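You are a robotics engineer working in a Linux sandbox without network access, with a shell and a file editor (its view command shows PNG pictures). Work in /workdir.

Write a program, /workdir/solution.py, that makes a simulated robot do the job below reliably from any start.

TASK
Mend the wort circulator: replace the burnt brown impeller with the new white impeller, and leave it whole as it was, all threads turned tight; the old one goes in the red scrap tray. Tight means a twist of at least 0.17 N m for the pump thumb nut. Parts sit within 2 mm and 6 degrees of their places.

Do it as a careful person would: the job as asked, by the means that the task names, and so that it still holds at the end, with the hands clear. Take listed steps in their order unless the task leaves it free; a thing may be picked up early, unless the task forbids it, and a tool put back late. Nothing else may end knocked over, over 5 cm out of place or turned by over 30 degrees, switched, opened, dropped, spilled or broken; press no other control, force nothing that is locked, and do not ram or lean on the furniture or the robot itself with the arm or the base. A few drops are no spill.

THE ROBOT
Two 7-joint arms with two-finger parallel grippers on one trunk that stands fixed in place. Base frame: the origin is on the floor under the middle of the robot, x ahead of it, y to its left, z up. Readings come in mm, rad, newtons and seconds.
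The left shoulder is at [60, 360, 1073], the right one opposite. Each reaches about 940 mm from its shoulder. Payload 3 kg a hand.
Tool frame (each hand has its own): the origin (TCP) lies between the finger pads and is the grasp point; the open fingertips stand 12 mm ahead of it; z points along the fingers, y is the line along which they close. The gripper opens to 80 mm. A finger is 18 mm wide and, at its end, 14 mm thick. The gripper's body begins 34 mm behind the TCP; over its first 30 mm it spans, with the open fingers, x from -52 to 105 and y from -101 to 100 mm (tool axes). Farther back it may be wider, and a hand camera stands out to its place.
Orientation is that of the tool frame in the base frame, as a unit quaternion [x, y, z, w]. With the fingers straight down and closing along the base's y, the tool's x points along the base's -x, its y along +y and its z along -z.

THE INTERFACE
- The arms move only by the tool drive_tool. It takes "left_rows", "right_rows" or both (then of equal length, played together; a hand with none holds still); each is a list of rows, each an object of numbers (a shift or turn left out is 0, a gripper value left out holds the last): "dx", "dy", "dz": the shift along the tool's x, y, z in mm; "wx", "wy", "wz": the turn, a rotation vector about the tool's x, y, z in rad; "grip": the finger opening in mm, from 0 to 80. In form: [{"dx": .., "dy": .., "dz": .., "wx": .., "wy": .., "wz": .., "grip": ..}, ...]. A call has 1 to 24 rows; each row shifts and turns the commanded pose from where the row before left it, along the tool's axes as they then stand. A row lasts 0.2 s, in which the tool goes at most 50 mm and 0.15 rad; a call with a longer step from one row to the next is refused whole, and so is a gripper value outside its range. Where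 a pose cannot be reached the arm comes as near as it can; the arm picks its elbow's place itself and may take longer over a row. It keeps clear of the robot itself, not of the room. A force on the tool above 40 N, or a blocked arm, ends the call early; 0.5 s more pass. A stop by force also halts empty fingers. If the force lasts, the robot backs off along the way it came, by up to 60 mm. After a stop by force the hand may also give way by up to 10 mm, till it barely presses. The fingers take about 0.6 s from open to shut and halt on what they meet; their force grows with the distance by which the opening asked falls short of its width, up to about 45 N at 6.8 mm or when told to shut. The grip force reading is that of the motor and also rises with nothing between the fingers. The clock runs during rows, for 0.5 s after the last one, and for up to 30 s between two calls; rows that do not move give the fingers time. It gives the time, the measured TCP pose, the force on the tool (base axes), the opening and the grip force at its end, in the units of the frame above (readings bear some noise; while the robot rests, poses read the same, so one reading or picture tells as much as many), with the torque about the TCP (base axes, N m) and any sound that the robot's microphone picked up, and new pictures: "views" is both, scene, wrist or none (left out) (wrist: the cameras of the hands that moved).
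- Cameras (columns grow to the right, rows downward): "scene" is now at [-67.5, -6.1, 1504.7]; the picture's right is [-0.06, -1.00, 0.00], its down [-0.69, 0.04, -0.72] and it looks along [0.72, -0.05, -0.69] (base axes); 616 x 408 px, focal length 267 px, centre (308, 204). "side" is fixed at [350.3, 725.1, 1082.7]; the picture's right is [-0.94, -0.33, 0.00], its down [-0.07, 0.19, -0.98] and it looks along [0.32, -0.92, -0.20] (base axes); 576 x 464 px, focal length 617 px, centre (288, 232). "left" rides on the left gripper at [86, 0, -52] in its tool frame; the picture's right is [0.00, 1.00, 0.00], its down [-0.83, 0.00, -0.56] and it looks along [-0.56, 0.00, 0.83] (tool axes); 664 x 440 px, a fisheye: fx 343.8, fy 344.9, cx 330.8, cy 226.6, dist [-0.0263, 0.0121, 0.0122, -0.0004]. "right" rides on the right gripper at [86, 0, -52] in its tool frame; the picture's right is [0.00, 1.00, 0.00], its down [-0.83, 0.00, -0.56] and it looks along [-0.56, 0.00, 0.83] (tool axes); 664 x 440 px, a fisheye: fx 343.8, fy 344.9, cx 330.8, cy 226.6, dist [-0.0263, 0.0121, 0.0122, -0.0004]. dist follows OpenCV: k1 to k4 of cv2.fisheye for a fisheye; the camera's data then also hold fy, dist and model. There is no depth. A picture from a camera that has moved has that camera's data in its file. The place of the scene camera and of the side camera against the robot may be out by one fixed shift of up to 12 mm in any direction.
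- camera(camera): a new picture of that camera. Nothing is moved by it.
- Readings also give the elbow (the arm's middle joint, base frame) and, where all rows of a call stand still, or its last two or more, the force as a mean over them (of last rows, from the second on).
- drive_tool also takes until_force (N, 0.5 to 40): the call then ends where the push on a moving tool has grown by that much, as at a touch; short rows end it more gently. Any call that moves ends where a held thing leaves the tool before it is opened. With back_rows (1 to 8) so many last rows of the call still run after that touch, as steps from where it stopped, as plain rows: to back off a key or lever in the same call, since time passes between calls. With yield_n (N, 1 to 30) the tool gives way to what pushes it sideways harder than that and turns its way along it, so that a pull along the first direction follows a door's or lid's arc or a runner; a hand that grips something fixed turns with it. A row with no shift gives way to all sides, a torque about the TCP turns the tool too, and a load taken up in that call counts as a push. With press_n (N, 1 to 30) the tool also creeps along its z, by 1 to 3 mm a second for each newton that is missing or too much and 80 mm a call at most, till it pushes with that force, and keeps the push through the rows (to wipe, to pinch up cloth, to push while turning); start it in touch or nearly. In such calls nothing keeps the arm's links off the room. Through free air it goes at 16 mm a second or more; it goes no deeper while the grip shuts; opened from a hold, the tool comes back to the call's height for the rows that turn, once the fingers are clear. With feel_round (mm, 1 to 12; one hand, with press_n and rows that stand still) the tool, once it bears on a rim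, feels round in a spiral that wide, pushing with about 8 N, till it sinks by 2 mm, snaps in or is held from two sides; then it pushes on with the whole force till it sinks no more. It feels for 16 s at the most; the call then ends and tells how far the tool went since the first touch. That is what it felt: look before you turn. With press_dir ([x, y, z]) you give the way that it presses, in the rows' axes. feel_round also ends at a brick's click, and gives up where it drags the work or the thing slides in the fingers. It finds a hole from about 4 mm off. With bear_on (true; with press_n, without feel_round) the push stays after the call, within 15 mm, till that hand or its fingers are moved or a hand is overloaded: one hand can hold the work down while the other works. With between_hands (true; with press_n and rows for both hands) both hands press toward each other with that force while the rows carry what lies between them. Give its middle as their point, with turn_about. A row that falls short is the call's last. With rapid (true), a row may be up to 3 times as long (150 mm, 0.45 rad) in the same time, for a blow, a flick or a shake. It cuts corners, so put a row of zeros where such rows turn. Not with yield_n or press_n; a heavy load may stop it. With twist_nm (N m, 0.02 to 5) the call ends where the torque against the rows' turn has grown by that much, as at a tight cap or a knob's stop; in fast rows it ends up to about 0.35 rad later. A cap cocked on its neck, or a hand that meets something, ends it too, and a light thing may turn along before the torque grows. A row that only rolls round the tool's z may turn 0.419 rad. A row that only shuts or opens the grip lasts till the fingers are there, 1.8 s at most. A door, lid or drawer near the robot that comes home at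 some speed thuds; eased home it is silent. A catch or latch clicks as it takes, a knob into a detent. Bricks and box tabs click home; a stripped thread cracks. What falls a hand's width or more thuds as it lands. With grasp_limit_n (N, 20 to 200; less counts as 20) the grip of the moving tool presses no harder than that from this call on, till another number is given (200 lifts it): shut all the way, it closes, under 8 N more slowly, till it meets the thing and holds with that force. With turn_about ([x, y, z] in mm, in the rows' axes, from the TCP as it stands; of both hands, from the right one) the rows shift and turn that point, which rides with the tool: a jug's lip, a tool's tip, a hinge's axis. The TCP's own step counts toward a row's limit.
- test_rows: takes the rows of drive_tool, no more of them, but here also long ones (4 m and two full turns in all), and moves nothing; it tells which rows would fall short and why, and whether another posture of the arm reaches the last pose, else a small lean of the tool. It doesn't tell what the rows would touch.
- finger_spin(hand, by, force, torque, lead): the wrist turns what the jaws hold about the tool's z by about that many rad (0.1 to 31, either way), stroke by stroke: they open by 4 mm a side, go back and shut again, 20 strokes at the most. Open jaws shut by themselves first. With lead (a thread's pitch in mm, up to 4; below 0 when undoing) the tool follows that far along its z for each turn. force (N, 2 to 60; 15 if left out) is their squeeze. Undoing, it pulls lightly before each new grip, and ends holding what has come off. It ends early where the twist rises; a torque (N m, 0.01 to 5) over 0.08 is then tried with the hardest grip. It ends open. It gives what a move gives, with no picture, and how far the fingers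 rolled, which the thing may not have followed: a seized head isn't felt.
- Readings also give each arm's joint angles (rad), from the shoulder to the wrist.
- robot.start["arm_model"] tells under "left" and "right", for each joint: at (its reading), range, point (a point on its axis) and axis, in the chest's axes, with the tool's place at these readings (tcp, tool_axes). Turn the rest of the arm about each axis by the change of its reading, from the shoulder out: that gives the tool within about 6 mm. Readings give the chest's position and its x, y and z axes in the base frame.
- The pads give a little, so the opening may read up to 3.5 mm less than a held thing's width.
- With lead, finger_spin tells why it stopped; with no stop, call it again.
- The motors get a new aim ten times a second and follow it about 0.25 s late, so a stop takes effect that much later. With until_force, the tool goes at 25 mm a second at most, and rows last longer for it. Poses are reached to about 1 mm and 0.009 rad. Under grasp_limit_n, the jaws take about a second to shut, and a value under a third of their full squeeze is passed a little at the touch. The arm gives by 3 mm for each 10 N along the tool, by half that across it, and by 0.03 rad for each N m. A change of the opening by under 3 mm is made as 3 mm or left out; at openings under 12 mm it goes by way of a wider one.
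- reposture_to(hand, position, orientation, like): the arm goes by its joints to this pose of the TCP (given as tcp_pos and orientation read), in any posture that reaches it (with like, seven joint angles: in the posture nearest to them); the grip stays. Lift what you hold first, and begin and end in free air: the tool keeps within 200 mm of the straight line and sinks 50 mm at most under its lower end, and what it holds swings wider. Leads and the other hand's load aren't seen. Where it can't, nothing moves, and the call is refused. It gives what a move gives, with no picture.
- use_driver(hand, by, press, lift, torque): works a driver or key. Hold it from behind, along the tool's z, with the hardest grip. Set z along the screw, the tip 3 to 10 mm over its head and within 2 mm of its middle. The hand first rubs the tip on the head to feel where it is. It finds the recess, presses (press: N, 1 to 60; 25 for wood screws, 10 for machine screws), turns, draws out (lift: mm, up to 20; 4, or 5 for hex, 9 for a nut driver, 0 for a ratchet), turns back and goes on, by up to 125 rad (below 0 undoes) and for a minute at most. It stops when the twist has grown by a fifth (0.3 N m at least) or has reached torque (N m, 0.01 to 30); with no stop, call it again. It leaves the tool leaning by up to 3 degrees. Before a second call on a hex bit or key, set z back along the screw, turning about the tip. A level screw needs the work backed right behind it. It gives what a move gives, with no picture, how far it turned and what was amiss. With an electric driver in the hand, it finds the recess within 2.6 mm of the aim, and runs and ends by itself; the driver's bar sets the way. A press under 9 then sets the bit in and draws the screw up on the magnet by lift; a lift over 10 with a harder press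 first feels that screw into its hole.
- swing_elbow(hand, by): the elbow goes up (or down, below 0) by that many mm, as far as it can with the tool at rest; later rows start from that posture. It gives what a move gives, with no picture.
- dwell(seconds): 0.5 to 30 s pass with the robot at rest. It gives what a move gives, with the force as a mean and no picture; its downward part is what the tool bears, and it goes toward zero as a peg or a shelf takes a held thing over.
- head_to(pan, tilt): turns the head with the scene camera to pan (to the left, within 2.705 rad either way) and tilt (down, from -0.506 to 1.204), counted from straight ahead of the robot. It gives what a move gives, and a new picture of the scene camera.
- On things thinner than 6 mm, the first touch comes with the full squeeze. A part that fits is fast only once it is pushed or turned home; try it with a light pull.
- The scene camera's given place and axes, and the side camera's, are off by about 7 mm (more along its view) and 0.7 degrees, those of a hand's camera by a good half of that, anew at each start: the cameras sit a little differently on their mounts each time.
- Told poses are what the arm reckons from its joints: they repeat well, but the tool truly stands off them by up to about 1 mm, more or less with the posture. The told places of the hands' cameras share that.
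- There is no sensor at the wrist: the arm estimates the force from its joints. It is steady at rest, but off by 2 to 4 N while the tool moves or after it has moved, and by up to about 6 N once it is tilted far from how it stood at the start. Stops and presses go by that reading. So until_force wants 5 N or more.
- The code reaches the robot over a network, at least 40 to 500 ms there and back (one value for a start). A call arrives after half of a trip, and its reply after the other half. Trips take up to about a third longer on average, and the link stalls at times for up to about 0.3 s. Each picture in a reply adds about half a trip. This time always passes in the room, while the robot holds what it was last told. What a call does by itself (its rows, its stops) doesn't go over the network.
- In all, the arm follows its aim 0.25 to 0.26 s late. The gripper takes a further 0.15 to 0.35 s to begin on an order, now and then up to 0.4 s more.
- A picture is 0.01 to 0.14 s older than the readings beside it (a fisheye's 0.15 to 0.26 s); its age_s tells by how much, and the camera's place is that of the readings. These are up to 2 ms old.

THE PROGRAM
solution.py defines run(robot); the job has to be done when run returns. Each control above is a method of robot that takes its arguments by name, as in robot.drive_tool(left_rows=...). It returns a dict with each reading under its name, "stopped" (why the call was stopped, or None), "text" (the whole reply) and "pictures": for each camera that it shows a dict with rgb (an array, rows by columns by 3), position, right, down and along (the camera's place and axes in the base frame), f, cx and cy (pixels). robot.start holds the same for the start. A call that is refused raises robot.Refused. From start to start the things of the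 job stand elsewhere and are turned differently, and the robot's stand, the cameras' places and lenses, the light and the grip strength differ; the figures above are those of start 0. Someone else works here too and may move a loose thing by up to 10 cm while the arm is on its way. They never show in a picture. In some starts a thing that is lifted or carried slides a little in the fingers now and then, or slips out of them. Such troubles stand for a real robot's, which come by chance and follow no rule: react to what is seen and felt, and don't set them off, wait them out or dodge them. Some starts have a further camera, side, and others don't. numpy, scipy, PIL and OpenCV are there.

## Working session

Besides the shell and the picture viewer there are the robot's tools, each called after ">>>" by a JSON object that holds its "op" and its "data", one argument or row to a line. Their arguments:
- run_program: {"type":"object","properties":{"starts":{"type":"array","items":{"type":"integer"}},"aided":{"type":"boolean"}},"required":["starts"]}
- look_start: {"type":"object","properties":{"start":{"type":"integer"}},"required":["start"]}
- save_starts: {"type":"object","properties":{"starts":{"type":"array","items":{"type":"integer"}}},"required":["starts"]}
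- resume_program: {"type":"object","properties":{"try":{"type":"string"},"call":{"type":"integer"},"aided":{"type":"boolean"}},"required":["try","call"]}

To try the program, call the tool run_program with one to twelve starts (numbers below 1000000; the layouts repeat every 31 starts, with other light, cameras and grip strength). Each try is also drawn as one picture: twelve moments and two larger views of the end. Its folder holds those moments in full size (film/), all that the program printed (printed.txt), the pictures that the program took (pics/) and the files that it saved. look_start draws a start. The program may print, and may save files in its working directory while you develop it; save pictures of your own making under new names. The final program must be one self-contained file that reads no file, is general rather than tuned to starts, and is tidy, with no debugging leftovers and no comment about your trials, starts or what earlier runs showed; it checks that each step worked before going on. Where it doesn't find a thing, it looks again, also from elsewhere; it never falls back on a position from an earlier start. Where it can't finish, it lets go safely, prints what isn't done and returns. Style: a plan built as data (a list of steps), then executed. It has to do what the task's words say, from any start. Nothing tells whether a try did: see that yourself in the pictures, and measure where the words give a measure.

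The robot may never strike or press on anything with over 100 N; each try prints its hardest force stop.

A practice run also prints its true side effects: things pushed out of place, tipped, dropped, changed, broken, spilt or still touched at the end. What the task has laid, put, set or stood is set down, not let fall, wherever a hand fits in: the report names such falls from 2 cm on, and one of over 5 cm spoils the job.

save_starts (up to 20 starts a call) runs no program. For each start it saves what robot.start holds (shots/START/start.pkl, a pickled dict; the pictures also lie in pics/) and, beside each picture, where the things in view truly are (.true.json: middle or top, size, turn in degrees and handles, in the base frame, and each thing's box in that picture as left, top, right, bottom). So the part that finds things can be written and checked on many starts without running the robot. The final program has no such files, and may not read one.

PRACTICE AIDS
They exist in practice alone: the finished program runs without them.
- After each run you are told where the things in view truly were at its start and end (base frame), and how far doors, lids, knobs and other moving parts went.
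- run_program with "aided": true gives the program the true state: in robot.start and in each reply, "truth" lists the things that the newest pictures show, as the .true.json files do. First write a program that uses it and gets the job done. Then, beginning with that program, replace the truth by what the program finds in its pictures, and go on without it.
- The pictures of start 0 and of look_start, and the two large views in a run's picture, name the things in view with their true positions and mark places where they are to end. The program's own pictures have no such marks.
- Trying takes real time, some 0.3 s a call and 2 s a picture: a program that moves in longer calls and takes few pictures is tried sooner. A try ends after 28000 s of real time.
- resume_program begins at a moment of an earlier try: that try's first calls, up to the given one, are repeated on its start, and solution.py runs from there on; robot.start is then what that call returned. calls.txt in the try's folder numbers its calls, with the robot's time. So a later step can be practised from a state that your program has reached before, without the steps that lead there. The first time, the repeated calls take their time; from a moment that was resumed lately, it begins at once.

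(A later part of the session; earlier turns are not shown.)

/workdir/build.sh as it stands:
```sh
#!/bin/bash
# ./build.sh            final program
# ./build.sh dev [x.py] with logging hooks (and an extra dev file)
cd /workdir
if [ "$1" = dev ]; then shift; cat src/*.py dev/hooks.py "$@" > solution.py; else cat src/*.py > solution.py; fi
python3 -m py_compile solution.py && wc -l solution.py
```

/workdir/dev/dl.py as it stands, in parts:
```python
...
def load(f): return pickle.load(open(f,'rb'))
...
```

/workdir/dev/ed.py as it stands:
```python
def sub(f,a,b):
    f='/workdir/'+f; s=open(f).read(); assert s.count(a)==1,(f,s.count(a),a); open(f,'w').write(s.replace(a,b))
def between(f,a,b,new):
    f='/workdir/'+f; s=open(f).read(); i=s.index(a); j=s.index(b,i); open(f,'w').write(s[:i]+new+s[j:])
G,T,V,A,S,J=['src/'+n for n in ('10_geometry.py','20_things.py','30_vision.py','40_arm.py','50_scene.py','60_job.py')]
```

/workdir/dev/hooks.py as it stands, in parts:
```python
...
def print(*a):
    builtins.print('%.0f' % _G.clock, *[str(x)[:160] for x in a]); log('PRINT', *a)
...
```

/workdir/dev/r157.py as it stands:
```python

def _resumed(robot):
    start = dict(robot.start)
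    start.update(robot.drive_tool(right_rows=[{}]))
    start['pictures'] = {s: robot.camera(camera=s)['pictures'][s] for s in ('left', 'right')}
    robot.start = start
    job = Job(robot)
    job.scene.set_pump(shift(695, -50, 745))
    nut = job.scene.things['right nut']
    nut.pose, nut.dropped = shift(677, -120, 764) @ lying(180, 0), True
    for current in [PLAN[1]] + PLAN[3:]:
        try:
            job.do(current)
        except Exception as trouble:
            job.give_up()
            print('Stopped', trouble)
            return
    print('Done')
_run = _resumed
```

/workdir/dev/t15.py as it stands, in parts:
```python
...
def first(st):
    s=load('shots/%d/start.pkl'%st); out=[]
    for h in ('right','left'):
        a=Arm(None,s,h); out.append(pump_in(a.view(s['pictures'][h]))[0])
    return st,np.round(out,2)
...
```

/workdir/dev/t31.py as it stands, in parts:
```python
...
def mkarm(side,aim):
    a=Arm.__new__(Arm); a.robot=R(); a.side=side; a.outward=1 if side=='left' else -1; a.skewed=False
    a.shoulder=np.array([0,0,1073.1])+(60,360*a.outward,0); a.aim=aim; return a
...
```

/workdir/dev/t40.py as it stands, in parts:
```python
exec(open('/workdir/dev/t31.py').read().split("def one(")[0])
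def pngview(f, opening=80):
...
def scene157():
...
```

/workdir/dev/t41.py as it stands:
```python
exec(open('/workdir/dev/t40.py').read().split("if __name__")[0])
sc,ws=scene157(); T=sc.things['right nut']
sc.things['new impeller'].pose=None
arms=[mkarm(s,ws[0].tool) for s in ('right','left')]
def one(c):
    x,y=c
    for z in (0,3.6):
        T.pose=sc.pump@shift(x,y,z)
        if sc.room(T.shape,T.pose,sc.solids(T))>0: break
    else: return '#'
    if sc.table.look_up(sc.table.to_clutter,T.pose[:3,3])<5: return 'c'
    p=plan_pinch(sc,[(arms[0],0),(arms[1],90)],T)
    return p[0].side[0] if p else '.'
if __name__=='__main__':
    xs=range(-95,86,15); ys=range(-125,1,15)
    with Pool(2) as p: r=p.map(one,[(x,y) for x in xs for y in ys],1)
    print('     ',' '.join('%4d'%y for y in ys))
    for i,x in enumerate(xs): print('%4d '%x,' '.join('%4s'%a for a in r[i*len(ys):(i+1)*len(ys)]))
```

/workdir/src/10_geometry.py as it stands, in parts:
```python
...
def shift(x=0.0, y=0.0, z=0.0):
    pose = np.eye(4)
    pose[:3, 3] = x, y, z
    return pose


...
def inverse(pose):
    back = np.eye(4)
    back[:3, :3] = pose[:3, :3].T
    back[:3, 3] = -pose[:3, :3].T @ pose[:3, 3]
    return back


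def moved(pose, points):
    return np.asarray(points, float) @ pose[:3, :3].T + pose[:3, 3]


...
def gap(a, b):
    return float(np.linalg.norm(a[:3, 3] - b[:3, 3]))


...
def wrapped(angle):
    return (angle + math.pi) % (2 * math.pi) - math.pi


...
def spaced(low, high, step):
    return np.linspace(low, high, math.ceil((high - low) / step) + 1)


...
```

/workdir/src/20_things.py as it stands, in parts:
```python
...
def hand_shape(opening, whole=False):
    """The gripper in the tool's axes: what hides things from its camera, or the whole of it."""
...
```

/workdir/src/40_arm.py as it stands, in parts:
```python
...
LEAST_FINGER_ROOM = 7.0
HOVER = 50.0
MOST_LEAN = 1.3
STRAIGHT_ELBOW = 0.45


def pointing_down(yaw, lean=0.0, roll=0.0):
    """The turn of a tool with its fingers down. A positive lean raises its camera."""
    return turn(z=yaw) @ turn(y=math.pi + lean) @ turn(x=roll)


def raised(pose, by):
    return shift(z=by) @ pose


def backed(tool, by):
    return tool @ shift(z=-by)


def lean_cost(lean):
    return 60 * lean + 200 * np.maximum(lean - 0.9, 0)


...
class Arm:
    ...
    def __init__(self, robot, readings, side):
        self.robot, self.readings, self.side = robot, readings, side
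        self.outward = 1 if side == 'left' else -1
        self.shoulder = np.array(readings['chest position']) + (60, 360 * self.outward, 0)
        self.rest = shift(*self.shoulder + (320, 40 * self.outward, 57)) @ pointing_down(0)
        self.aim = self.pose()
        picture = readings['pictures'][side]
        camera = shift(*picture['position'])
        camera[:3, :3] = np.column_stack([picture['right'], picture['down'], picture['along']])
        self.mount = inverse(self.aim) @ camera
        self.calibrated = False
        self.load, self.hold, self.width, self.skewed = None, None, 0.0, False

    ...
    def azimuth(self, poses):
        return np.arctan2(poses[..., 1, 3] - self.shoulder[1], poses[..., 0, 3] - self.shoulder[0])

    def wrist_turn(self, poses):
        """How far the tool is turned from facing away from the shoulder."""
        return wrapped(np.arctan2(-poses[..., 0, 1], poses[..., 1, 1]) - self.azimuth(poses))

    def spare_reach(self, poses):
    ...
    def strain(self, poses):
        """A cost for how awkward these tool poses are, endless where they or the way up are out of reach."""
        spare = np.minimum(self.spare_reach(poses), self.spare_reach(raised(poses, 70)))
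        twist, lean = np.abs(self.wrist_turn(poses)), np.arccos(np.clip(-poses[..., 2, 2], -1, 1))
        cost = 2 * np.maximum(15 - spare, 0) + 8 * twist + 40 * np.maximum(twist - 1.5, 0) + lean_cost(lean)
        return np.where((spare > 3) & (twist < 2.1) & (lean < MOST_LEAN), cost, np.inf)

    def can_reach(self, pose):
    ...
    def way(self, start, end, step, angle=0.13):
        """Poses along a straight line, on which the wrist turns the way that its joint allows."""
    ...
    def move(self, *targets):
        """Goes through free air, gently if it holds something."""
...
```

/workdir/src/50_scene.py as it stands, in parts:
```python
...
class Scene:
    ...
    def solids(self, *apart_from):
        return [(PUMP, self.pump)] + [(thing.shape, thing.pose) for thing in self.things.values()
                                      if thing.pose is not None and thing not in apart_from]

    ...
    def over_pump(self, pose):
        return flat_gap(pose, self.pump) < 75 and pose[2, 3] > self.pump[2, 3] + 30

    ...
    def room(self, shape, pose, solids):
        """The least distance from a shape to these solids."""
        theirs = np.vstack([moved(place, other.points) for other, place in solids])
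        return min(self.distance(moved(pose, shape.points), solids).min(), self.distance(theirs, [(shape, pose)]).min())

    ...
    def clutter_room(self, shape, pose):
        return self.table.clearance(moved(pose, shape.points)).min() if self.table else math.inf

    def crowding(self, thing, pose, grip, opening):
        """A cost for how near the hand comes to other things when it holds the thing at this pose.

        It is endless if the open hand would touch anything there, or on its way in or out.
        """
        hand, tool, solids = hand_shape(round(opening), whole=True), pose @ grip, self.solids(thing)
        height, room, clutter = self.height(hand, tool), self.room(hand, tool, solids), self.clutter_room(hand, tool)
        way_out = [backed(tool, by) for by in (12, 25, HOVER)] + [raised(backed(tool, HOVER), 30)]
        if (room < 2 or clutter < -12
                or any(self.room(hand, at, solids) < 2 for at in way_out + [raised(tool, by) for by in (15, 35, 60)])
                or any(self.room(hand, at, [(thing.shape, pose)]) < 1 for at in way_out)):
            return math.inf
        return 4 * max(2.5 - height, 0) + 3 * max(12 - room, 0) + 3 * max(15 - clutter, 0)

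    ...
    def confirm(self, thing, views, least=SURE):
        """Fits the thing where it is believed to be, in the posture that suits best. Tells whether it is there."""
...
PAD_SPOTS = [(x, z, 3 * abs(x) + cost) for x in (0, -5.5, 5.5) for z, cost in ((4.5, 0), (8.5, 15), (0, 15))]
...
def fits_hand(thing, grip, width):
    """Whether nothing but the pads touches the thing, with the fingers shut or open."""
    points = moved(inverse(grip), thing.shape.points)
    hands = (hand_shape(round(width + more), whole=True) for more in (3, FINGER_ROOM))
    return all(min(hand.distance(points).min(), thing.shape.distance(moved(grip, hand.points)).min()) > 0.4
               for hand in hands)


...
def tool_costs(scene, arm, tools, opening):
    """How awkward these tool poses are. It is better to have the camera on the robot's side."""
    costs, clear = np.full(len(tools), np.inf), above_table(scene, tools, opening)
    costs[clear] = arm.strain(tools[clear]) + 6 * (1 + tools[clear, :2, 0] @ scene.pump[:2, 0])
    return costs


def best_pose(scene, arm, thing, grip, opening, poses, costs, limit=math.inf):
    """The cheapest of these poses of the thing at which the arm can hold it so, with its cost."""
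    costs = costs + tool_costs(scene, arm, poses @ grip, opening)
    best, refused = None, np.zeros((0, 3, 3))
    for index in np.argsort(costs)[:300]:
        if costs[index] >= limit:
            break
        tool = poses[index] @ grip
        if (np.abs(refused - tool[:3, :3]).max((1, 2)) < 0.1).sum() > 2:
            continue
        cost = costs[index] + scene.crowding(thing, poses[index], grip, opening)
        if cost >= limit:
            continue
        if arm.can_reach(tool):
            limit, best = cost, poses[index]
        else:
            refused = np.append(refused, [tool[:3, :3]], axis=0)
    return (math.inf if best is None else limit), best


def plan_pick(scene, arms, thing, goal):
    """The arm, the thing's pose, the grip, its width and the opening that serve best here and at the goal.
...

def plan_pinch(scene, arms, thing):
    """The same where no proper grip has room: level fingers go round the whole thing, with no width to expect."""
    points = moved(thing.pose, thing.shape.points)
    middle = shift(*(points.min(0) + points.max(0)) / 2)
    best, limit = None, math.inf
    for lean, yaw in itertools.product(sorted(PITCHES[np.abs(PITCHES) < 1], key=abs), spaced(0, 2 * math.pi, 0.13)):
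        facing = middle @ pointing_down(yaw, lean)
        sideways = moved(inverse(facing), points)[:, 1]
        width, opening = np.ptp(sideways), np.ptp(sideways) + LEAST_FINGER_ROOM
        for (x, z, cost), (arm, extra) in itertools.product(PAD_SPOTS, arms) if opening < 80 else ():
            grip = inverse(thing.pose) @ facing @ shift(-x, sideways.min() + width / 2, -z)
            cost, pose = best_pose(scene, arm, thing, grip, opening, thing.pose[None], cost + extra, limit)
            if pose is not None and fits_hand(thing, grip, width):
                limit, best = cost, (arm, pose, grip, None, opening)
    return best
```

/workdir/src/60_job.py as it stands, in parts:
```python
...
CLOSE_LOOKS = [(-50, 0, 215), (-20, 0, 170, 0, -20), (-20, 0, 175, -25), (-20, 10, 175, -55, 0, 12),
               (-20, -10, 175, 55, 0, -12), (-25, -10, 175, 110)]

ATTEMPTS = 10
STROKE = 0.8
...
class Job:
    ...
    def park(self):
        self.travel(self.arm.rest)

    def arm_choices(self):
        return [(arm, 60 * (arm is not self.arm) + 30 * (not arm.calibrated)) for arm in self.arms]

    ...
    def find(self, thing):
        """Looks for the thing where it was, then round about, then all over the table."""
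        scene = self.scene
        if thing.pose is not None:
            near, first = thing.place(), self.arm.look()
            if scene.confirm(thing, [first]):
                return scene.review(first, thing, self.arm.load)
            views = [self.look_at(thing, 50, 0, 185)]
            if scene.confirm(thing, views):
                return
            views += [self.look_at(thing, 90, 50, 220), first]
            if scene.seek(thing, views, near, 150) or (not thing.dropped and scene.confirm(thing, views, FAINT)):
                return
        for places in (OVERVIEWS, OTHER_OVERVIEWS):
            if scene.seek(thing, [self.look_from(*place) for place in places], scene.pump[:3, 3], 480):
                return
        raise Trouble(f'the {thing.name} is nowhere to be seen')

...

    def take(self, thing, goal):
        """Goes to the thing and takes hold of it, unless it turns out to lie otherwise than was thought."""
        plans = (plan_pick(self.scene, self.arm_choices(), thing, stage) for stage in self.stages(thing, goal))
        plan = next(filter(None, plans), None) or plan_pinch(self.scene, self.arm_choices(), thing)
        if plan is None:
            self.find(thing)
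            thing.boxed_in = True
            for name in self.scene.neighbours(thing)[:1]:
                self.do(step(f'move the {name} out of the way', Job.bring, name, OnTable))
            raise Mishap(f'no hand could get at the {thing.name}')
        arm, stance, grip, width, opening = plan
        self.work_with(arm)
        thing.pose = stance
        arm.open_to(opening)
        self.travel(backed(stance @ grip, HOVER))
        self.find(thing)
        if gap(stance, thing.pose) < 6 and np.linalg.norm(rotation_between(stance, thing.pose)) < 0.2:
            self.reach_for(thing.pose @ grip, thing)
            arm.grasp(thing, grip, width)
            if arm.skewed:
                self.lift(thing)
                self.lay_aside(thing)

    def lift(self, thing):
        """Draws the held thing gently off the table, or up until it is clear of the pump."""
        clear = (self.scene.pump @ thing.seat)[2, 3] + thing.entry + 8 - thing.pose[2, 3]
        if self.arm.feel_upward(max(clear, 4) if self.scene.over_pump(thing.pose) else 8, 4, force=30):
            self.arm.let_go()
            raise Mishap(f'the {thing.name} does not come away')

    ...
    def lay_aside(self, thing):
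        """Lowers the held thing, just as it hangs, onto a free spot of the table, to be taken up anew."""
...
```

```bash
cd /workdir && grep test_rows runs/039_start157/log.txt | cut -c1-260 | head -4; python3 - <<'E'
import pickle
s=pickle.load(open('/workdir/shots/0/start.pkl','rb'))
for side in ('right','left'):
    m=s['arm_model'][side]
    print(side,{k:(v if k!='joints' else [(j['at'],j['range']) for j in v]) for k,v in m.items()} if isinstance(m,dict) else m)
E
```

```text
 409.5    test_rows left hand would fall short: row 6, 7, 8, 9 (row 6: the arm would meet the other arm; short by 71.0 mm and 0.279 rad; another posture of the arm reache
 409.5    test_rows left hand would fall short: row 6, 7, 8, 9 (row 6: the arm would meet the other arm; short by 66.0 mm and 0.244 rad; another posture of the arm reache
 409.5    test_rows left hand would fall short: row 5, 6, 7, 8 (row 5: the arm would meet the other arm; short by 27.0 mm and 0.087 rad; another posture of the arm reache
 409.5    test_rows left hand would fall short: row 5, 6, 7, 8, 9 (row 5: the arm would meet the other arm; short by 4.0 mm and 0.017 rad; another posture of the arm reac
right {'at': [0.2248, -0.24836, 0.15167, 2.41588, 0.04259, 0.9718, 0.34819], 'range': [[-2.86234, 2.86234], [-1.72788, 1.72788], [-2.86234, 2.86234], [0.10472, 3.03687], [-2.86234, 2.86234], [-0.57596, 3.12414], [-3.64774, 2.07694]], 'point': [[60.0, -360.0, 0.0], [60.0, -360.0, 0.0], [-15.7, -377.3, 306.3], [58.6, -347.5, 326.4], [399.3, -220.5, 177.9], [399.3, -220.5, 177.9], [482.1, -190.7, 70.9]], 'axis': [[0.0, 0.0, 1.0], [-0.223, 0.9748, 0.0], [-0.2396, -0.0548, 0.9693], [-0.3632, 0.931, -0.0371], [0.7768, 0.2805, -0.5639], [-0.341, 0.9401, -0.002], [0.0006, -0.0019, -1.0]], 'slides': [False, False, False, False,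 False, False, False], 'tcp': [482.1, -190.9, -29.1], 'tool_axes': [[-1.0, 0.0003, -0.0006], [0.0003, 1.0, -0.0019], [0.0006, -0.0019, -1.0]]}
left {'at': [0.11414, -0.28606, 0.09093, 2.2246, 0.0274, 1.20236, 0.19111], 'range': [[-2.86234, 2.86234], [-1.72788, 1.72788], [-2.86234, 2.86234], [0.10472, 3.03687], [-2.86234, 2.86234], [-0.57596, 3.12414], [-3.64774, 2.07694]], 'point': [[60.0, 360.0, 0.0], [60.0, 360.0, 0.0], [-28.6, 370.2, 303.2], [48.8, 353.7, 326.3], [429.2, 277.7, 264.9], [429.2, 277.7, 264.9], [515.6, 260.9, 157.9]], 'axis': [[0.0, 0.0, -1.0], [0.1139, 0.9935, 0.0], [0.2804, -0.0321, -0.9593], [0.2, 0.9795, 0.0256], [-0.9158, 0.1775, 0.3604], [0.1903, 0.9817, 0.0], [0.0002, 0.0, 1.0]], 'slides': [False, False, False, False, False, False, False], 'tcp': [515.6, 260.9, 57.9], 'tool_axes': [[-1.0, 0.0004, 0.0002], [0.0004, 1.0, 0.0], [-0.0002, 0.0, -1.0]]}
```

```bash
cd /workdir && python3 - <<'E'
exec(open('/workdir/dev/ed.py').read())
sub(A,'''STRAIGHT_ELBOW = 0.45
''','''STRAIGHT_ELBOW = 0.45
WRIST_RANGE = 2.85
''')
sub(A,'''        self.shoulder = np.array(''','''        self.wrist_middle = -self.outward * math.pi / 4
        self.shoulder = np.array(''')
sub(A,'''        """How far the tool is turned from facing away from the shoulder."""
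        return wrapped(np.arctan2(-poses[..., 0, 1], poses[..., 1, 1]) - self.azimuth(poses))
''','''        """How far the tool is turned from facing away from the shoulder, the way round that the wrist allows."""
        angle = np.arctan2(-poses[..., 0, 1], poses[..., 1, 1]) - self.azimuth(poses)
        return self.wrist_middle + wrapped(angle - self.wrist_middle)
''')
sub(A,'''        twist, lean = np.abs(self.wrist_turn(poses)), np.arccos(np.clip(-poses[..., 2, 2], -1, 1))
        cost = 2 * np.maximum(15 - spare, 0) + 8 * twist + 40 * np.maximum(twist - 1.5, 0) + lean_cost(lean)
        return np.where((spare > 3) & (twist < 2.1) & (lean < MOST_LEAN), cost, np.inf)
''','''        twist, lean = self.wrist_turn(poses), np.arccos(np.clip(-poses[..., 2, 2], -1, 1))
        cost = 2 * np.maximum(15 - spare, 0) + 8 * abs(twist) + 40 * np.maximum(abs(twist) - 1.5, 0) + lean_cost(lean)
        return np.where((spare > 3) & (abs(twist - self.wrist_middle) < WRIST_RANGE) & (lean < MOST_LEAN), cost, np.inf)
''')
sub(J,'''    def take(self, thing, goal):
        """Goes to the thing and takes hold of it, unless it turns out to lie otherwise than was thought."""
        plans = (plan_pick(self.scene, self.arm_choices(), thing, stage) for stage in self.stages(thing, goal))
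        plan = next(filter(None, plans), None) or plan_pinch(self.scene, self.arm_choices(), thing)
        if plan is None:
''','''    def plans(self, thing, goal):
        """Ways to take the thing, the best first. The last are sought with the working arm out of the other's way."""
        stages = self.stages(thing, goal)
        yield from (plan_pick(self.scene, self.arm_choices(), thing, stage) for stage in stages)
        self.park()
        yield from (plan_pick(self.scene, self.arm_choices(), thing, stage) for stage in stages)
        yield plan_pinch(self.scene, self.arm_choices(), thing)

    def take(self, thing, goal):
        """Goes to the thing and takes hold of it, unless it turns out to lie otherwise than was thought."""
        plan = next(filter(None, self.plans(thing, goal)), None)
        if plan is None:
''')
s=open('dev/t31.py').read().replace("a.skewed=False","a.skewed=False; a.wrist_middle=-a.outward*math.pi/4"); open('dev/t31.py','w').write(s)
E
awk 'length>120' src/*.py; time timeout 570 python3 dev/t41.py;  ./build.sh dev dev/r157.py
```

```text
True [-20.24 -69.86  19.06] 163.6673204849332 [694.44 -49.66 744.39]
      -125 -110  -95  -80  -65  -50  -35  -20   -5
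 -95     r    r    r    r    r    r    r    r    r
 -80     r    r    r    r    r    r    r    r    r
 -65     r    r    r    r    r    r    r    .    r
 -50     r    r    r    r    r    r    l    .    #
 -35     r    r    r    r    .    .    #    #    #
 -20     r    r    r    r    r    .    #    #    #
  -5     r    r    r    r    .    #    #    #    #
  10     r    r    r    r    .    #    #    #    #
  25     r    r    r    r    .    .    #    #    #
  40     r    r    r    r    .    .    .    #    #
  55     r    r    r    .    .    .    .    .    .
  70     r    r    r    .    .    .    .    .    .
  85     r    r    r    r    .    .    .    .    .
1891 solution.py
real	4m46.363s
user	8m51.633s
sys	0m0.322s
```

>>> {"op": "resume_program", "data": {
  "try": "038_start157",
  "call": 62,
  "aided": true
}}

```text
start 157: the program ran to its end; ended at 643 s after 116 calls; force stops 0; side effects: none; picture: runs/040_start157/film.png
truly, at the start (base frame, mm): white impeller middle [658.0, -180.0, 773.0], turned -92.0 degrees; steel pump head middle [681.0, -50.0, 837.0], turned -90.0 degrees; pump thumb nut middle [695.0, 2.0, 825.0], turned -90.0 degrees; pump thumb nut middle [695.0, -102.0, 825.0], turned -90.0 degrees; red scrap tray top [637.0, 127.0, 749.0], turned -96.0 degrees; red scrap tray middle [637.0, 127.0, 760.0], turned -96.0 degrees; clamp carton middle [890.0, 250.0, 760.0], turned -96.0 degrees; washer carton middle [905.0, 165.0, 756.0], turned -82.0 degrees
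truly, at the end (base frame, mm): white impeller middle [703.0, -375.0, 773.0], turned -121.0 degrees; steel pump head middle [681.0, -50.0, 837.0], turned -90.0 degrees; pump thumb nut middle [695.0, 2.0, 825.0], turned -90.0 degrees; pump thumb nut middle [677.0, -120.0, 756.0], turned 66.0 degrees; red scrap tray top [637.0, 127.0, 749.0], turned -96.0 degrees
380 set the right nut aside: no hand could get at the right nut
405 set the right nut aside: no hand could get at the right nut
425 set the right nut aside: no hand could get at the right nut
445 set the right nut aside: no hand could get at the right nut
466 set the right nut aside: no hand could get at the right nut
486 set the right nut aside: no hand could get at the right nut
507 set the right nut aside: no hand could get at the right nut
528 set the right nut aside: no hand could get at the right nut
550 set the right nut aside: no hand could get at the right nut
639 set the right nut aside: no hand could get at the right nut
643 Stopped 10 attempts to set the right nut aside have failed
```

```bash
cd /workdir && grep -v " plan .*None" runs/040_start157/log.txt | cut -c1-330 | tail -42
```

```text
 506.9 PRINT set the right nut aside: no hand could get at the right nut
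 509.9  view v030 right [-317.4 -350.5  384.6] y0 l-0 r-0.2
 509.9   confirm right nut True [80 82 71 71] [-18.2 -67.2   0.3] yaw17.5 tilt16.7 | err [-1.7  1.8 -3. ] true yaw 66.0 tilt 163 1.8s
 528.2  view v031 right [-317.4 -350.5  384.6] y0 l-0 r-0.2
 528.2   confirm right nut True [81 82 71 70] [-18.3 -67.1   0.3] yaw17.5 tilt16.8 | err [-1.7  1.8 -3. ] true yaw 66.0 tilt 163 1.9s
 528.2 PRINT set the right nut aside: no hand could get at the right nut
 531.2  view v032 right [-317.4 -350.5  384.6] y0 l-0 r-0.2
 531.2   confirm right nut True [82 81 71 70] [-18.3 -67.1   0.3] yaw17.7 tilt16.9 | err [-1.7  1.8 -3. ] true yaw 66.0 tilt 163 1.9s
 549.8  view v033 right [-317.4 -350.5  384.6] y0 l-0 r-0.2
 549.8   confirm right nut True [83 83 72 67] [-18.3 -67.2   0.4] yaw18.1 tilt17.0 | err [-1.8  1.7 -2.9] true yaw 66.0 tilt 163 1.7s
 549.8 PRINT set the right nut aside: no hand could get at the right nut
 552.7  view v034 right [-317.4 -350.5  384.6] y0 l-0 r-0.2
 552.7   confirm right nut True [83 83 72 71] [-18.4 -67.1   0.4] yaw18.4 tilt17.1 | err [-1.8  1.8 -2.9] true yaw 66.0 tilt 163 1.8s
 552.7  plan right nut OnTable (0, 0) ('right', '[-23.  -70.1  20.3] y-147 l47 r-0.0', 'grip', array([-0.5,  0. , 20.6])) 2.0s
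 558.1    #105 r 1  [-317.4 -350.5  384.6] y0 l-0 r-0.2 F [-0.4  0.2 -2.1] Tz 0.03 o 38.9 0.0 
 563.6    #106 r 24  [-142.9 -177.4  180. ] y143 l31 r0.1 F [-2.2 -0.7 -1. ] Tz 0.16 o 38.9 0.1 
 566.9    #107 r 13  [-54.1 -90.8  54.3] y-146 l47 r-0.2 F [-1.7 -2.5 -2. ] Tz 0.1 o 38.9 0.0 
 567.7  view v035 right [-54.5 -90.6  54. ] y-146 l47 r-0.1
 567.7   confirm right nut True [72 73 54 49] [-18.7 -69.8  -0.1] yaw-0.2 tilt0.0 | err [-0.2  0.4 -3. ] true yaw 66.0 tilt 163 1.4s
 570.0  view v036 right [-54.4 -90.6  54. ] y-146 l47 r-0.1
 570.0   confirm right nut True [54 77 53 51] [-18.6 -69.7  -0.1] yaw-0.2 tilt0.0 | err [-0.1  0.5 -3.1] true yaw 66.0 tilt 163 1.4s
 605.5    #112 r 24  [-221.6 -255.7  274.2] y77 l17 r0.1 F [-0.2  1.5 -2.1] Tz 0.09 o 38.9 0.1 
 608.6    #113 r 13  [-316.1 -348.7  384.7] y-0 l-0 r0.2 F [-1.8  0.7  0.1] Tz 0.06 o 38.9 0.0 
 639.4  view v037 right [-315.8 -348.8  384.7] y0 l-0 r0.3
 639.4   confirm right nut True [65 76 77 71] [-15.2 -65.5   6.2] yaw-145.3 tilt53.6 | err [-2.  1.  0.] true yaw 66.0 tilt 163 1.7s
 639.4 PRINT set the right nut aside: no hand could get at the right nut
 639.4 Traceback (most recent call last):
  File "solution.py", line 1885, in _resumed
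    job.do(current)
    ~~~~~~^^^^^^^^^
  File "solution.py", line 1834, in new
    t0 = time.process_time(); r = old(*a, **k); _G.dt = time.process_time() - t0
                                  ~~~^^^^^^^^^
  File "solution.py", line 1834, in new
    t0 = time.process_time(); r = old(*a, **k); _G.dt = time.process_time() - t0
                                  ~~~^^^^^^^^^
  File "solution.py", line 1732, in do
    raise Trouble(f'{ATTEMPTS} attempts to {step.title} have failed')
<run_path>.Trouble: 10 attempts to set the right nut aside have failed

 642.6    #116 r 1  [-315.8 -348.8  384.7] y0 l-0 r0.3 F [-1.4  1.2 -0.1] Tz 0.06 o 54.9 0.2 
 642.6 PRINT Stopped 10 attempts to set the right nut aside have failed
```

```bash
cd /workdir && grep -v " plan .*None" runs/040_start157/log.txt | cut -c1-300 | sed -n '15,62p' | grep -v "  #"; cat dev/sv.py
```

```text
 231.5  view v007 right [-19.9   9.8 175.4] y-55 l-0 r11.9
 237.3  view v008 right [-20.  -10.6 175.7] y55 l-0 r-11.7
 241.7  view v009 right [-24.5 -10.2 175.8] y110 l-0 r0.1
 241.7 calibrated right [695.3 -49.8 745. ] 0.18 [ 87.9  -5.1 -53.8]
 241.7   seek tray True [67 67 67] [-57.1 178.1  -0.1] yaw84.4 tilt0.2 | err [ 0.6  1.2 -0.1] true yaw -96.0 tilt 0 17.0s
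 241.7   seek new impeller True [67 27 26] [ -37.6 -130.1    0.1] yaw-0.2 tilt0.0 | err [0.1 0.  0.2] true yaw -92.0 tilt 0 4.3s
 241.7 ===  set the right nut aside
 266.6  view v010 right [-24.5  -9.9 175.9] y110 l-0 r0.1
 266.6   confirm right nut False [ 0  0 49 36] [ -0. -52.  72.] yaw-0.0 tilt0.0 | err [18.4 18.2 69. ] true yaw 66.0 tilt 163 1.6s
 272.7  view v011 right [-50.1 -52.  186.1] y-0 l-0 r-0.0
 272.7   confirm right nut False [ 0  0 42 40] [ -0. -52.  72.] yaw-0.0 tilt0.0 | err [18.4 18.2 69. ] true yaw 66.0 tilt 163 1.8s
 276.4  view v012 right [-89.8  -1.8 220.8] y-0 l-0 r-0.0
 276.4   seek right nut True [47 20  6] [-19.5 -69.4   0.1] yaw-0.2 tilt0.0 | err [-1.   0.8 -2.9] true yaw 66.0 tilt 163 0.8s
 340.2  view v013 right [-318.4 -348.2  384.6] y-0 l-0 r-0.0
 340.2   confirm right nut True [73 74 74 66] [-20.9 -69.5   0.1] yaw-0.2 tilt0.0 | err [-2.4  0.7 -2.9] true yaw 66.0 tilt 163 1.8s
 340.2 ===  move the new impeller out of the way
 340.2  plan new impeller OnTable (0, 0) ('right', '[ -37.6 -130.1   56.6] y30 l-0 r0.0', 'grip', array([-0. ,  0. , 56.5])) 0.4s
 349.9  view v014 right [ -37.8 -133.1  104.3] y29 l0 r0.1
 349.9   confirm new impeller True [61 64 62 31] [ -37.4 -129.8    0. ] yaw29.9 tilt0.1 | err [0.2 0.3 0.1] true yaw -92.0 tilt 0 2.0s
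 367.0  view v015 right [   7.6 -325.1  121.7] y-0 l0 r0.5
 367.0   load new impeller moved [-0.3  0.   0.5] [-0.1  0.1 -0. ] agree 0.53 | err [ 1.4  0.2 -0.3] true yaw -122.0 tilt 1
 367.0  carry new impeller OnTable [   8. -324.    0.] yaw-0.0 tilt0.0
 380.4  view v016 right [   7.2 -324.7  106.7] y-0 l-0 r0.2
 380.4   confirm new impeller True [64 66 65 30] [   7.1 -324.9   -0.2] yaw0.0 tilt0.1 | err [ 0.3  0.3 -0.1] true yaw -121.0 tilt 0 1.1s
 380.4 PRINT set the right nut aside: no hand could get at the right nut
 382.6  view v017 right [   7.2 -324.7  106.6] y-0 l-0 r0.2
# python3 dev/sv.py RUNDIR n n n ... : montage of saved views with believed outlines (-n: plain)
exec(open('/workdir/dev/dl.py').read())
d=glob.glob('/workdir/runs/'+sys.argv[1])[0]; ims=[]; plain='-n' in sys.argv
for n in [a for a in sys.argv[2:] if a!='-n']:
    v=rv('%s/v%03d.pkl'%(d,int(n)))
    ims.append(draw(v,[] if plain or v.scene.pump is None else v.scene.solids(),None,1)); cv2.putText(ims[-1],n,(5,25),0,.8,(0,255,255),2)
mont(ims,2 if len(ims)>1 else 1)
```

```bash
cd /workdir && grep -v " plan .*None" runs/040_start157/log.txt | cut -c1-250 | awk '$1>380 && $1<450' | head -30; grep -c test_rows runs/040_start157/log.txt;  grep test_rows runs/040_start157/log.txt | cut -c1-250 | awk 'NR%6==1'
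```

```text
 380.4  view v016 right [   7.2 -324.7  106.7] y-0 l-0 r0.2
 380.4   confirm new impeller True [64 66 65 30] [   7.1 -324.9   -0.2] yaw0.0 tilt0.1 | err [ 0.3  0.3 -0.1] true yaw -121.0 tilt 0 1.1s
 380.4 PRINT set the right nut aside: no hand could get at the right nut
 382.6  view v017 right [   7.2 -324.7  106.6] y-0 l-0 r0.2
 382.6   confirm right nut False [0 0 0 0] [-20.9 -69.5   0.1] yaw-0.2 tilt0.0 | err [-2.4  0.7 -2.9] true yaw 66.0 tilt 163 0.2s
 384.9    #64 r 7  [-72.2 -70.2 184.8] y0 l-0 r0.0 F [ 0.6 -0.4 -0.9] Tz 0.1 o 31.8 0.0 
 385.7  view v018 right [-72.4 -69.4 184.9] y0 l-0 r-0.2
 385.7   confirm right nut True [62 74 65 62] [-15.7 -69.1  -0.7] yaw-0.2 tilt12.8 | err [ 1.   1.  -3.8] true yaw 66.0 tilt 163 1.8s
 393.9    #67 r 11  [-317.4 -350.3  384.4] y0 l-0 r-0.3 F [-0.9  1.4 -2.8] Tz 0.02 o 31.8 0.1 
 404.6  view v019 right [-317.4 -350.5  384.6] y0 l-0 r-0.2
 404.6   confirm right nut True [81 82 71 70] [-17.6 -68.4  -0.6] yaw3.4 tilt13.3 | err [-0.9  1.5 -3.8] true yaw 66.0 tilt 163 1.8s
 404.6 PRINT set the right nut aside: no hand could get at the right nut
 407.5  view v020 right [-317.4 -350.5  384.6] y0 l-0 r-0.2
 407.5   confirm right nut True [80 80 71 70] [-17.7 -68.2  -0.5] yaw6.3 tilt13.9 | err [-1.1  1.6 -3.7] true yaw 66.0 tilt 163 1.8s
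 424.6  view v021 right [-317.4 -350.5  384.6] y0 l-0 r-0.2
 424.6   confirm right nut True [83 83 72 70] [-17.9 -67.9  -0.4] yaw8.9 tilt14.4 | err [-1.3  1.6 -3.6] true yaw 66.0 tilt 163 1.8s
 424.6 PRINT set the right nut aside: no hand could get at the right nut
 427.5  view v022 right [-317.4 -350.5  384.6] y0 l-0 r-0.2
 427.5   confirm right nut True [82 82 72 70] [-17.9 -67.9  -0.3] yaw10.3 tilt14.9 | err [-1.4  1.5 -3.5] true yaw 66.0 tilt 163 1.8s
 444.6  view v023 right [-317.4 -350.5  384.6] y0 l-0 r-0.2
 444.6   confirm right nut True [82 81 71 70] [-17.9 -67.7  -0.2] yaw11.7 tilt15.3 | err [-1.4  1.7 -3.4] true yaw 66.0 tilt 163 1.8s
 444.6 PRINT set the right nut aside: no hand could get at the right nut
 447.6  view v024 right [-317.4 -350.5  384.6] y0 l-0 r-0.2
 447.6   confirm right nut True [81 82 73 71] [-18.  -67.6  -0.1] yaw12.9 tilt15.6 | err [-1.4  1.7 -3.4] true yaw 66.0 tilt 163 1.8s
0
```

```bash
cd /workdir && cat > dev/t42.py <<'E'
exec(open('/workdir/dev/t40.py').read().split("if __name__")[0])
sc,ws=scene157(); T=sc.things['right nut']
sc.things['new impeller'].pose=None
arms=[mkarm(s,ws[0].tool) for s in ('right','left')]
LEANS=np.radians(eval(sys.argv[1])); UP=float(sys.argv[2])
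def one(c):
    x,y=c
    for z in (0,3.6):
        T.pose=sc.pump@shift(x,y,z)
        if sc.room(T.shape,T.pose,sc.solids(T))>0: break
    else: return '#'
    mid=shift(*moved(T.pose,(0,0,8+UP))); op=30; hand=hand_shape(op,whole=True); solids=sc.solids(T)
    tools=np.array([mid@pointing_down(yaw,l)@shift(-px,0,-pz) for l in LEANS for yaw in spaced(0,2*math.pi,0.13) for px,pz,_ in PAD_SPOTS if pz>4])
    cost=np.min([tool_costs(sc,a,tools,op) for a in arms],axis=0); best=-9
    for t in tools[cost<np.inf]:
        r=sc.room(hand,t,solids)
        if r>best and sc.clutter_room(hand,t)>-12:
            r=min([r]+[sc.room(hand,backed(raised(t,u),b),solids) for u in (0,4) for b in (0,12,25,50)])
            best=max(best,r)
    return '%.0f'%best
if __name__=='__main__':
    xs=range(-65,71,15); ys=(-80,-72,-65,-58,-50,-35,-20,-5)
    with Pool(2) as p: r=p.map(one,[(x,y) for x in xs for y in ys],1)
    print('     ',' '.join('%4d'%y for y in ys))
    for i,x in enumerate(xs): print('%4d '%x,' '.join('%4s'%a for a in r[i*len(ys):(i+1)*len(ys)]))
E
time python3 dev/t42.py "[42,48,54]" 0; python3 dev/t42.py "[48,51,54,57,60,63]" 3
```

```text
True [-20.24 -69.86  19.06] 163.6673204849332 [694.44 -49.66 744.39]
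       -80  -72  -65  -58  -50  -35  -20   -5
 -65    25   23   19   16   13   10    6    4
 -50    14   11   11   11    8    3    1    #
 -35     6    2    0    3    3    #    #    #
 -20     4    4    4    3   -1    #    #    #
  -5     6    4    4    3    #    #    #    #
  10    10    5    4    3    #    #    #    #
  25     6    0    0    4    0    #    #    #
  40    -5   -6   -6   -6   -7   -9    #    #
  55    -7   -9   -8   -8   -9   -9   -9   -9
  70    -9   -9   -9   -9   -9   -9   -9   -9
True [-20.24 -69.86  19.06] 163.6673204849332 [694.44 -49.66 744.39]
       -80  -72  -65  -58  -50  -35  -20   -5
 -65    27   24   21   17   14   11    8    6
 -50    16   13   12   13   10    6    4    #
 -35     8    3    3    6    6    #    #    #
 -20     6    7    7    6    2    #    #    #
  -5     8    7    7    6    #    #    #    #
  10    12    7    7    6    #    #    #    #
  25     5    3    3    6    2    #    #    #
  40    -5   -6   -5   -6   -6   -9    #    #
  55    -6   -8   -7   -7   -9   -9   -9   -9
  70    -9   -9   -9   -9   -9   -9   -9   -8
real	0m23.986s
user	0m40.340s
sys	0m0.270s
```

```bash
cd /workdir && python3 - <<'E'
exec(open('/workdir/dev/ed.py').read())
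sub(S,'''    def crowding(self, thing, pose, grip, opening):
        """A cost for how near the hand comes to other things when it holds the thing at this pose.

        It is endless if the open hand would touch anything there, or on its way in or out.
        """''','''    def crowding(self, thing, pose, grip, opening, rises):
        """A cost for how near the hand comes to other things when it holds the thing at this pose.

        It is endless if the open hand would touch anything there, on its way in or out, or higher by these rises.
        """''')
sub(S,"way_out + [raised(tool, by) for by in (15, 35, 60)])","way_out + [raised(tool, by) for by in rises])")
sub(S,"def best_pose(scene, arm, thing, grip, opening, poses, costs, limit=math.inf):","def best_pose(scene, arm, thing, grip, opening, poses, costs, limit=math.inf, rises=(15, 35, 60)):")
sub(S,"scene.crowding(thing, poses[index], grip, opening)","scene.crowding(thing, poses[index], grip, opening, rises)")
s=open(S).read(); s=s[:s.index('def plan_pinch')]+'''def plan_pinch(scene, arms, thing):
    """The same where no proper grip has room: level fingers go round the whole thing, with no width to expect.

    The hand may reach in under something, since it is to back out the way it came.
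    """
    points = moved(thing.pose, thing.shape.points)
    middle = shift(*(points.min(0) + points.max(0)) / 2)
    spots = [(up, x, z, cost + 10 * up) for up in (0, 3) for x, z, cost in PAD_SPOTS if z]
    best, limit = None, math.inf
    for lean, yaw in itertools.product(sorted(spaced(-0.6, 1.1, 0.06), key=abs), spaced(0, 2 * math.pi, 0.13)):
        facing = middle @ pointing_down(yaw, lean)
        sideways = moved(inverse(facing), points)[:, 1]
        width, opening = np.ptp(sideways), np.ptp(sideways) + LEAST_FINGER_ROOM
        for (up, x, z, cost), (arm, extra) in itertools.product(spots, arms) if opening < 80 else ():
            grip = inverse(thing.pose) @ raised(facing, up) @ shift(-x, sideways.min() + width / 2, -z)
            cost, pose = best_pose(scene, arm, thing, grip, opening, thing.pose[None], cost + extra, limit, [LIFT])
            if pose is not None and fits_hand(thing, grip, width):
                limit, best = cost, (arm, pose, grip, None, opening)
    return best
'''
open(S,'w').write(s)
sub(A,"HOVER = 50.0\n","HOVER = 50.0\nLIFT = 8.0\n")
sub(J,"if self.scene.over_pump(thing.pose) else 8, 4, force=30)","if self.scene.over_pump(thing.pose) else LIFT, 4, force=30)")
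sub(J,'''                self.lift(thing)
                self.lay_aside(thing)
''','''                self.lift(thing)
                arm.move(backed(arm.aim, HOVER))
                self.lay_aside(thing)
''')
sub(J,"            if scene.confirm(thing, [first]):","            if gap(first.camera, thing.pose) < NEAR_SIGHT and scene.confirm(thing, [first]):")
sub(J,'''               (-20, -10, 175, 55, 0, -12), (-25, -10, 175, 110)]
''','''               (-20, -10, 175, 55, 0, -12), (-25, -10, 175, 110)]
NEAR_SIGHT = 330.0
''')
E
awk 'length>120' src/*.py
sed -i 's/xs=range(-95,86,15); ys=range(-125,1,15)/xs=range(-65,41,15); ys=(-72,-65,-58,-50,-20)/' dev/t41.py; time timeout 570 python3 dev/t41.py
sed -i "s/    for current in \[PLAN\[1\]\] + PLAN\[3:\]:/    job.do(PLAN[1])\n    nut.pose, nut.dropped = shift(677, -120, 764) @ lying(180, 0), True\n    for current in PLAN[3:]:/" dev/r157.py; ./build.sh dev dev/r157.py
```

```text
True [-20.24 -69.86  19.06] 163.6673204849332 [694.44 -49.66 744.39]
1900 solution.py
real	9m30.014s
user	0m6.243s
sys	0m0.134s
```

>>> {"op": "resume_program", "data": {
  "try": "038_start157",
  "call": 62,
  "aided": true
}}

```text
start 157: the program ran to its end; ended at 1483 s after 528 calls; force stops 0; side effects: none; picture: runs/041_start157/film.png
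truly, at the start (base frame, mm): white impeller middle [658.0, -180.0, 773.0], turned -92.0 degrees; steel pump head middle [681.0, -50.0, 837.0], turned -90.0 degrees; pump thumb nut middle [695.0, 2.0, 825.0], turned -90.0 degrees; pump thumb nut middle [695.0, -102.0, 825.0], turned -90.0 degrees; red scrap tray top [637.0, 127.0, 749.0], turned -96.0 degrees; red scrap tray middle [637.0, 127.0, 760.0], turned -96.0 degrees; clamp carton middle [890.0, 250.0, 760.0], turned -96.0 degrees; washer carton middle [905.0, 165.0, 756.0], turned -82.0 degrees
truly, at the end (base frame, mm): white impeller middle [695.0, -51.0, 809.0], turned -83.0 degrees; steel pump head middle [680.0, -51.0, 837.0], turned -90.0 degrees; pump thumb nut middle [695.0, 2.0, 825.0], turned 114.0 degrees; pump thumb nut middle [695.0, -102.0, 825.0], turned -159.0 degrees; burnt brown impeller middle [634.0, 127.0, 777.0], turned -81.0 degrees; red scrap tray top [637.0, 127.0, 749.0], turned -96.0 degrees
353 move the new impeller out of the way: the new impeller slipped out of the fingers
370 move the new impeller out of the way: the new impeller slipped out of the fingers
404 set the right nut aside: no hand could get at the right nut
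474 set the right nut aside: the fingers met something on their way to the right nut
720 set the left nut aside: the left nut slipped out of the fingers
828 put the old impeller in the tray: the old impeller slipped out of the fingers
1483 Done
```

```bash
cd /workdir; pgrep -af "dev/t4" ; grep -v " plan .*None" runs/041_start157/log.txt | cut -c1-230 | awk '$1>404 && $1<600' | head -60; grep -c CRACK runs/041_start157/log.txt; grep "height" runs/041_start157/log.txt | cut -c1-150
```

```text
 406.0  view v020 right [   3.2 -324.6  105.9] y0 l-1 r0.3
 406.0   confirm right nut False [0 0 0 0] [-18.5 -69.7  -0. ] yaw-0.0 tilt0.0 | err [-0.2  0.4 -3.2] true yaw 66.0 tilt 163 0.2s
 408.3    #84 r 7  [-69.8 -69.7 185.1] y-0 l-0 r0.2 F [-1.4  0.6 -0.6] Tz 0.11 o 31.5 0.0 
 409.1  view v021 right [-69.6 -69.6 184.9] y-0 l0 r0.0
 409.1   confirm right nut True [54 64 59 55] [ -7.9 -67.1   6.2] yaw-167.5 tilt53.3 | err [ 4.2  1.7 -0.2] true yaw 66.0 tilt 163 1.8s
 421.3    #87 r 11  [-316.6 -349.6  384. ] y-0 l-0 r-0.1 F [ 0.   1.4 -1.5] Tz 0.0 o 31.5 0.1 
 458.9    #92 r 14  [-33.5 -96.3  61.2] y59 l-34 r0.2 F [-1.6 -1.4 -1. ] Tz 0.03 o 31.5 0.1 
 459.6  view v022 right [-33.6 -96.6  60. ] y59 l-34 r0.2
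 459.6   confirm right nut False [26 30 37 36] [ -7.9 -67.1   6.2] yaw-167.5 tilt53.3 | err [ 4.2  1.7 -0.2] true yaw 66.0 tilt 163 1.4s
 464.6    #95 r 14  [-66.4 -68.7 185.5] y-0 l-0 r-0.1 F [-0.1 -0.7 -0.4] Tz -0.05 o 31.5 0.1 
 465.3  view v023 right [-66.3 -68.7 185.2] y-0 l-0 r-0.1
 465.3   confirm right nut True [50 55 50 49] [ -7.6 -68.2   6. ] yaw-172.7 tilt53.0 | err [ 4.4  1.1 -0.5] true yaw 66.0 tilt 163 1.7s
 470.4    #98 r 13  [-35.4 -95.1  60.7] y53 l-34 r-0.0 F [-1.  -1.5 -1.3] Tz 0.02 o 31.5 0.2 
 473.4    #99 r 10 {'until_force': 7.0} [-19.  -73.2  19.1] y53 l-34 r-0.1 F [-1.4 -1.3 -2.6] Tz -0.02 o 31.5 0.1 STOP stopped in row 10 (right hand): the force on the tool changed by as much as was asked; the
 474.3    #100 r 2  [-34.6 -94.9  60.9] y53 l-34 r-0.0 F [-1.3 -1.2 -1. ] Tz -0.15 o 31.5 0.0 
 474.3 PRINT set the right nut aside: the fingers met something on their way to the right nut
 475.1  view v024 right [-34.6 -95.   60.5] y54 l-34 r-0.1
 475.1   confirm right nut False [30 34 36 36] [ -7.6 -68.2   6. ] yaw-172.7 tilt53.0 | err [ 4.4  1.1 -0.5] true yaw 66.0 tilt 163 1.4s
 479.8    #103 r 13  [-66.4 -68.6 185.5] y0 l-0 r-0.1 F [ 0.5  0.7 -1.4] Tz -0.06 o 31.5 0.1 
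 480.6  view v025 right [-66.1 -68.9 185.2] y0 l-0 r-0.2
 480.6   confirm right nut True [55 63 57 55] [ -7.5 -68.5   5.7] yaw-174.5 tilt52.2 | err [ 4.5  1.1 -0.6] true yaw 66.0 tilt 163 1.5s
 492.7    #106 r 11  [-315.2 -349.6  384. ] y0 l-0 r-0.3 F [ 1.2  1.4 -0.7] Tz 0.06 o 31.5 0.1 
 530.1    #111 r 14  [-32.4 -96.   59.6] y59 l-34 r-0.2 F [-1.  -0.8 -1.7] Tz -0.05 o 31.5 0.0 
 530.9  view v026 right [-32.4 -96.1  60.1] y59 l-34 r-0.2
 530.9   confirm right nut False [26 30 37 34] [ -7.5 -68.5   5.7] yaw-174.5 tilt52.2 | err [ 4.5  1.1 -0.6] true yaw 66.0 tilt 163 1.2s
 535.6    #114 r 14  [-65.5 -68.3 185.8] y0 l-0 r0.0 F [ 0.7  1.1 -1.2] Tz 0.04 o 31.5 0.1 
 536.4  view v027 right [-66.3 -68.2 184.9] y0 l0 r-0.0
 536.4   confirm right nut True [52 61 54 53] [ -7.8 -68.8   5.5] yaw-175.3 tilt51.6 | err [ 4.2  0.8 -0.8] true yaw 66.0 tilt 163 1.5s
 541.5    #117 r 14  [-32.  -95.9  60.2] y58 l-34 r-0.3 F [-3.5 -1.9 -0.6] Tz -0.11 o 31.5 0.1 
 542.4    #118 r 2  [-33.1 -96.7  60.1] y58 l-34 r-0.5 F [-2.2 -2.8 -1.4] Tz -0.06 o 31.5 0.0 
 545.0    #119 r 10 {'until_force': 7.0} [-18.3 -73.2  19.2] y58 l-34 r-0.5 F [-1.5 -0.3 -1.1] Tz -0.04 o 31.5 0.0 
 546.3    #120 r 2  [-18.2 -73.3  20.4] y58 l-34 r-0.5 F [-3.4 -2.9  2.4] Tz -0.15 o 22.9 39.7 
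 547.3    #121 r 2 {'until_force': 30} [-18.1 -72.3  26.2] y58 l-34 r-0.5 F [-1.1 -1.5 -1.9] Tz -0.07 o 22.6 40.1 
 548.8    #122 r 5  [-33.4 -96.4  68.4] y58 l-34 r-0.6 F [-1.4 -1.6 -2.3] Tz -0.17 o 22.6 39.9 
 554.4    #123 r 24  [ -24.7 -151.9   85.7] y58 l-34 r-0.6 F [-1.2 -0.6 -2.9] Tz -0.03 o 22.6 40.0 
 559.7    #124 r 24 {'until_force': 7.0} [ -25.7 -152.1   19.3] y58 l-34 r-0.6 F [-1.9 -0.9 -0.4] Tz 0.0 o 22.6 39.9 STOP stopped in row 24 (right hand): the force on the tool changed by as much as was asked; the
 560.9    #125 r 1  [ -25.8 -152.    19.2] y58 l-34 r-0.6 F [-1.8 -0.8  0. ] Tz -0.02 o 38.6 0.1 
 561.8    #126 r 2  [ -40.4 -176.1   60.1] y58 l-34 r-0.6 F [-1.4 -1.5 -0.9] Tz -0.02 o 38.6 0.1 
 562.6  view v028 right [ -40.1 -175.9   60.4] y58 l-34 r-0.6
 562.6   confirm right nut True [21 28 58 29] [ -22.6 -147.4   16. ] yaw180.0 tilt180.0 | err [ 0.8  1.6 -0.2] true yaw 70.0 tilt 180 1.1s
 562.6 ===  unscrew the left nut
 564.9    #129 r 1  [ -40.1 -175.9   60.4] y58 l-34 r-0.6 F [-1.2 -1.1 -0.9] Tz 0.02 o 32.5 0.1 
 567.2    #130 r 8  [  0.3  53.1 140. ] y67 l1 r0.2 F [-0.2  0.5 -0.6] Tz 0.01 o 32.5 0.1 
 567.9  view v029 right [ -0.1  53.4 140. ] y67 l0 r0.1
 567.9   pump as seen [-0.2  0.1  0. ] yaw-0.0 tilt0.0
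 568.8    #133 r 1  [ -0.   53.3 140. ] y67 l0 r0.1 F [ 0.1  0.9 -2.1] Tz -0.01 o 32.5 0.2 
 571.4    #134 r 10 {'until_force': 7.0} [-0.1 53.3 90.6] y67 l0 r0.1 F [-0.4  1.1 -1.3] Tz 0.03 o 32.5 0.0 
 579.8    #135 r 24  [-0.3 52.9 90.3] y67 l0 r-0.0 F [-0.9  1.3 -2.9] Tz 0.06 o 31.8 0.0 
 588.1    #136 r 24  [-0.  53.6 90.5] y67 l-0 r0.3 F [ 0.5  0.8 -0.9] Tz 0.08 o 32.6 0.1 
 596.3    #137 r 24  [ 0.1 53.4 89.8] y67 l-0 r0.2 F [-2.4  0.  -0.7] Tz 0.01 o 32.0 0.1 
0
1260.6   height right nut 0.02 | err [ 0.   0.  -0.3] true yaw -159.0 tilt 0
1473.5   height left nut 0.05 | err [ 0.3  0.1 -0.2] true yaw 114.0 tilt 0
1475.6   height head -0.29 | err [ 0.9  0.2 -1. ] true yaw -90.0 tilt 0
1475.6   height right nut 0.11 | err [ 0.3  0.  -0.6] true yaw -159.0 tilt 0
1475.6   height left nut 0.24 | err [ 0.1  0.2 -0.5] true yaw 114.0 tilt 0
```

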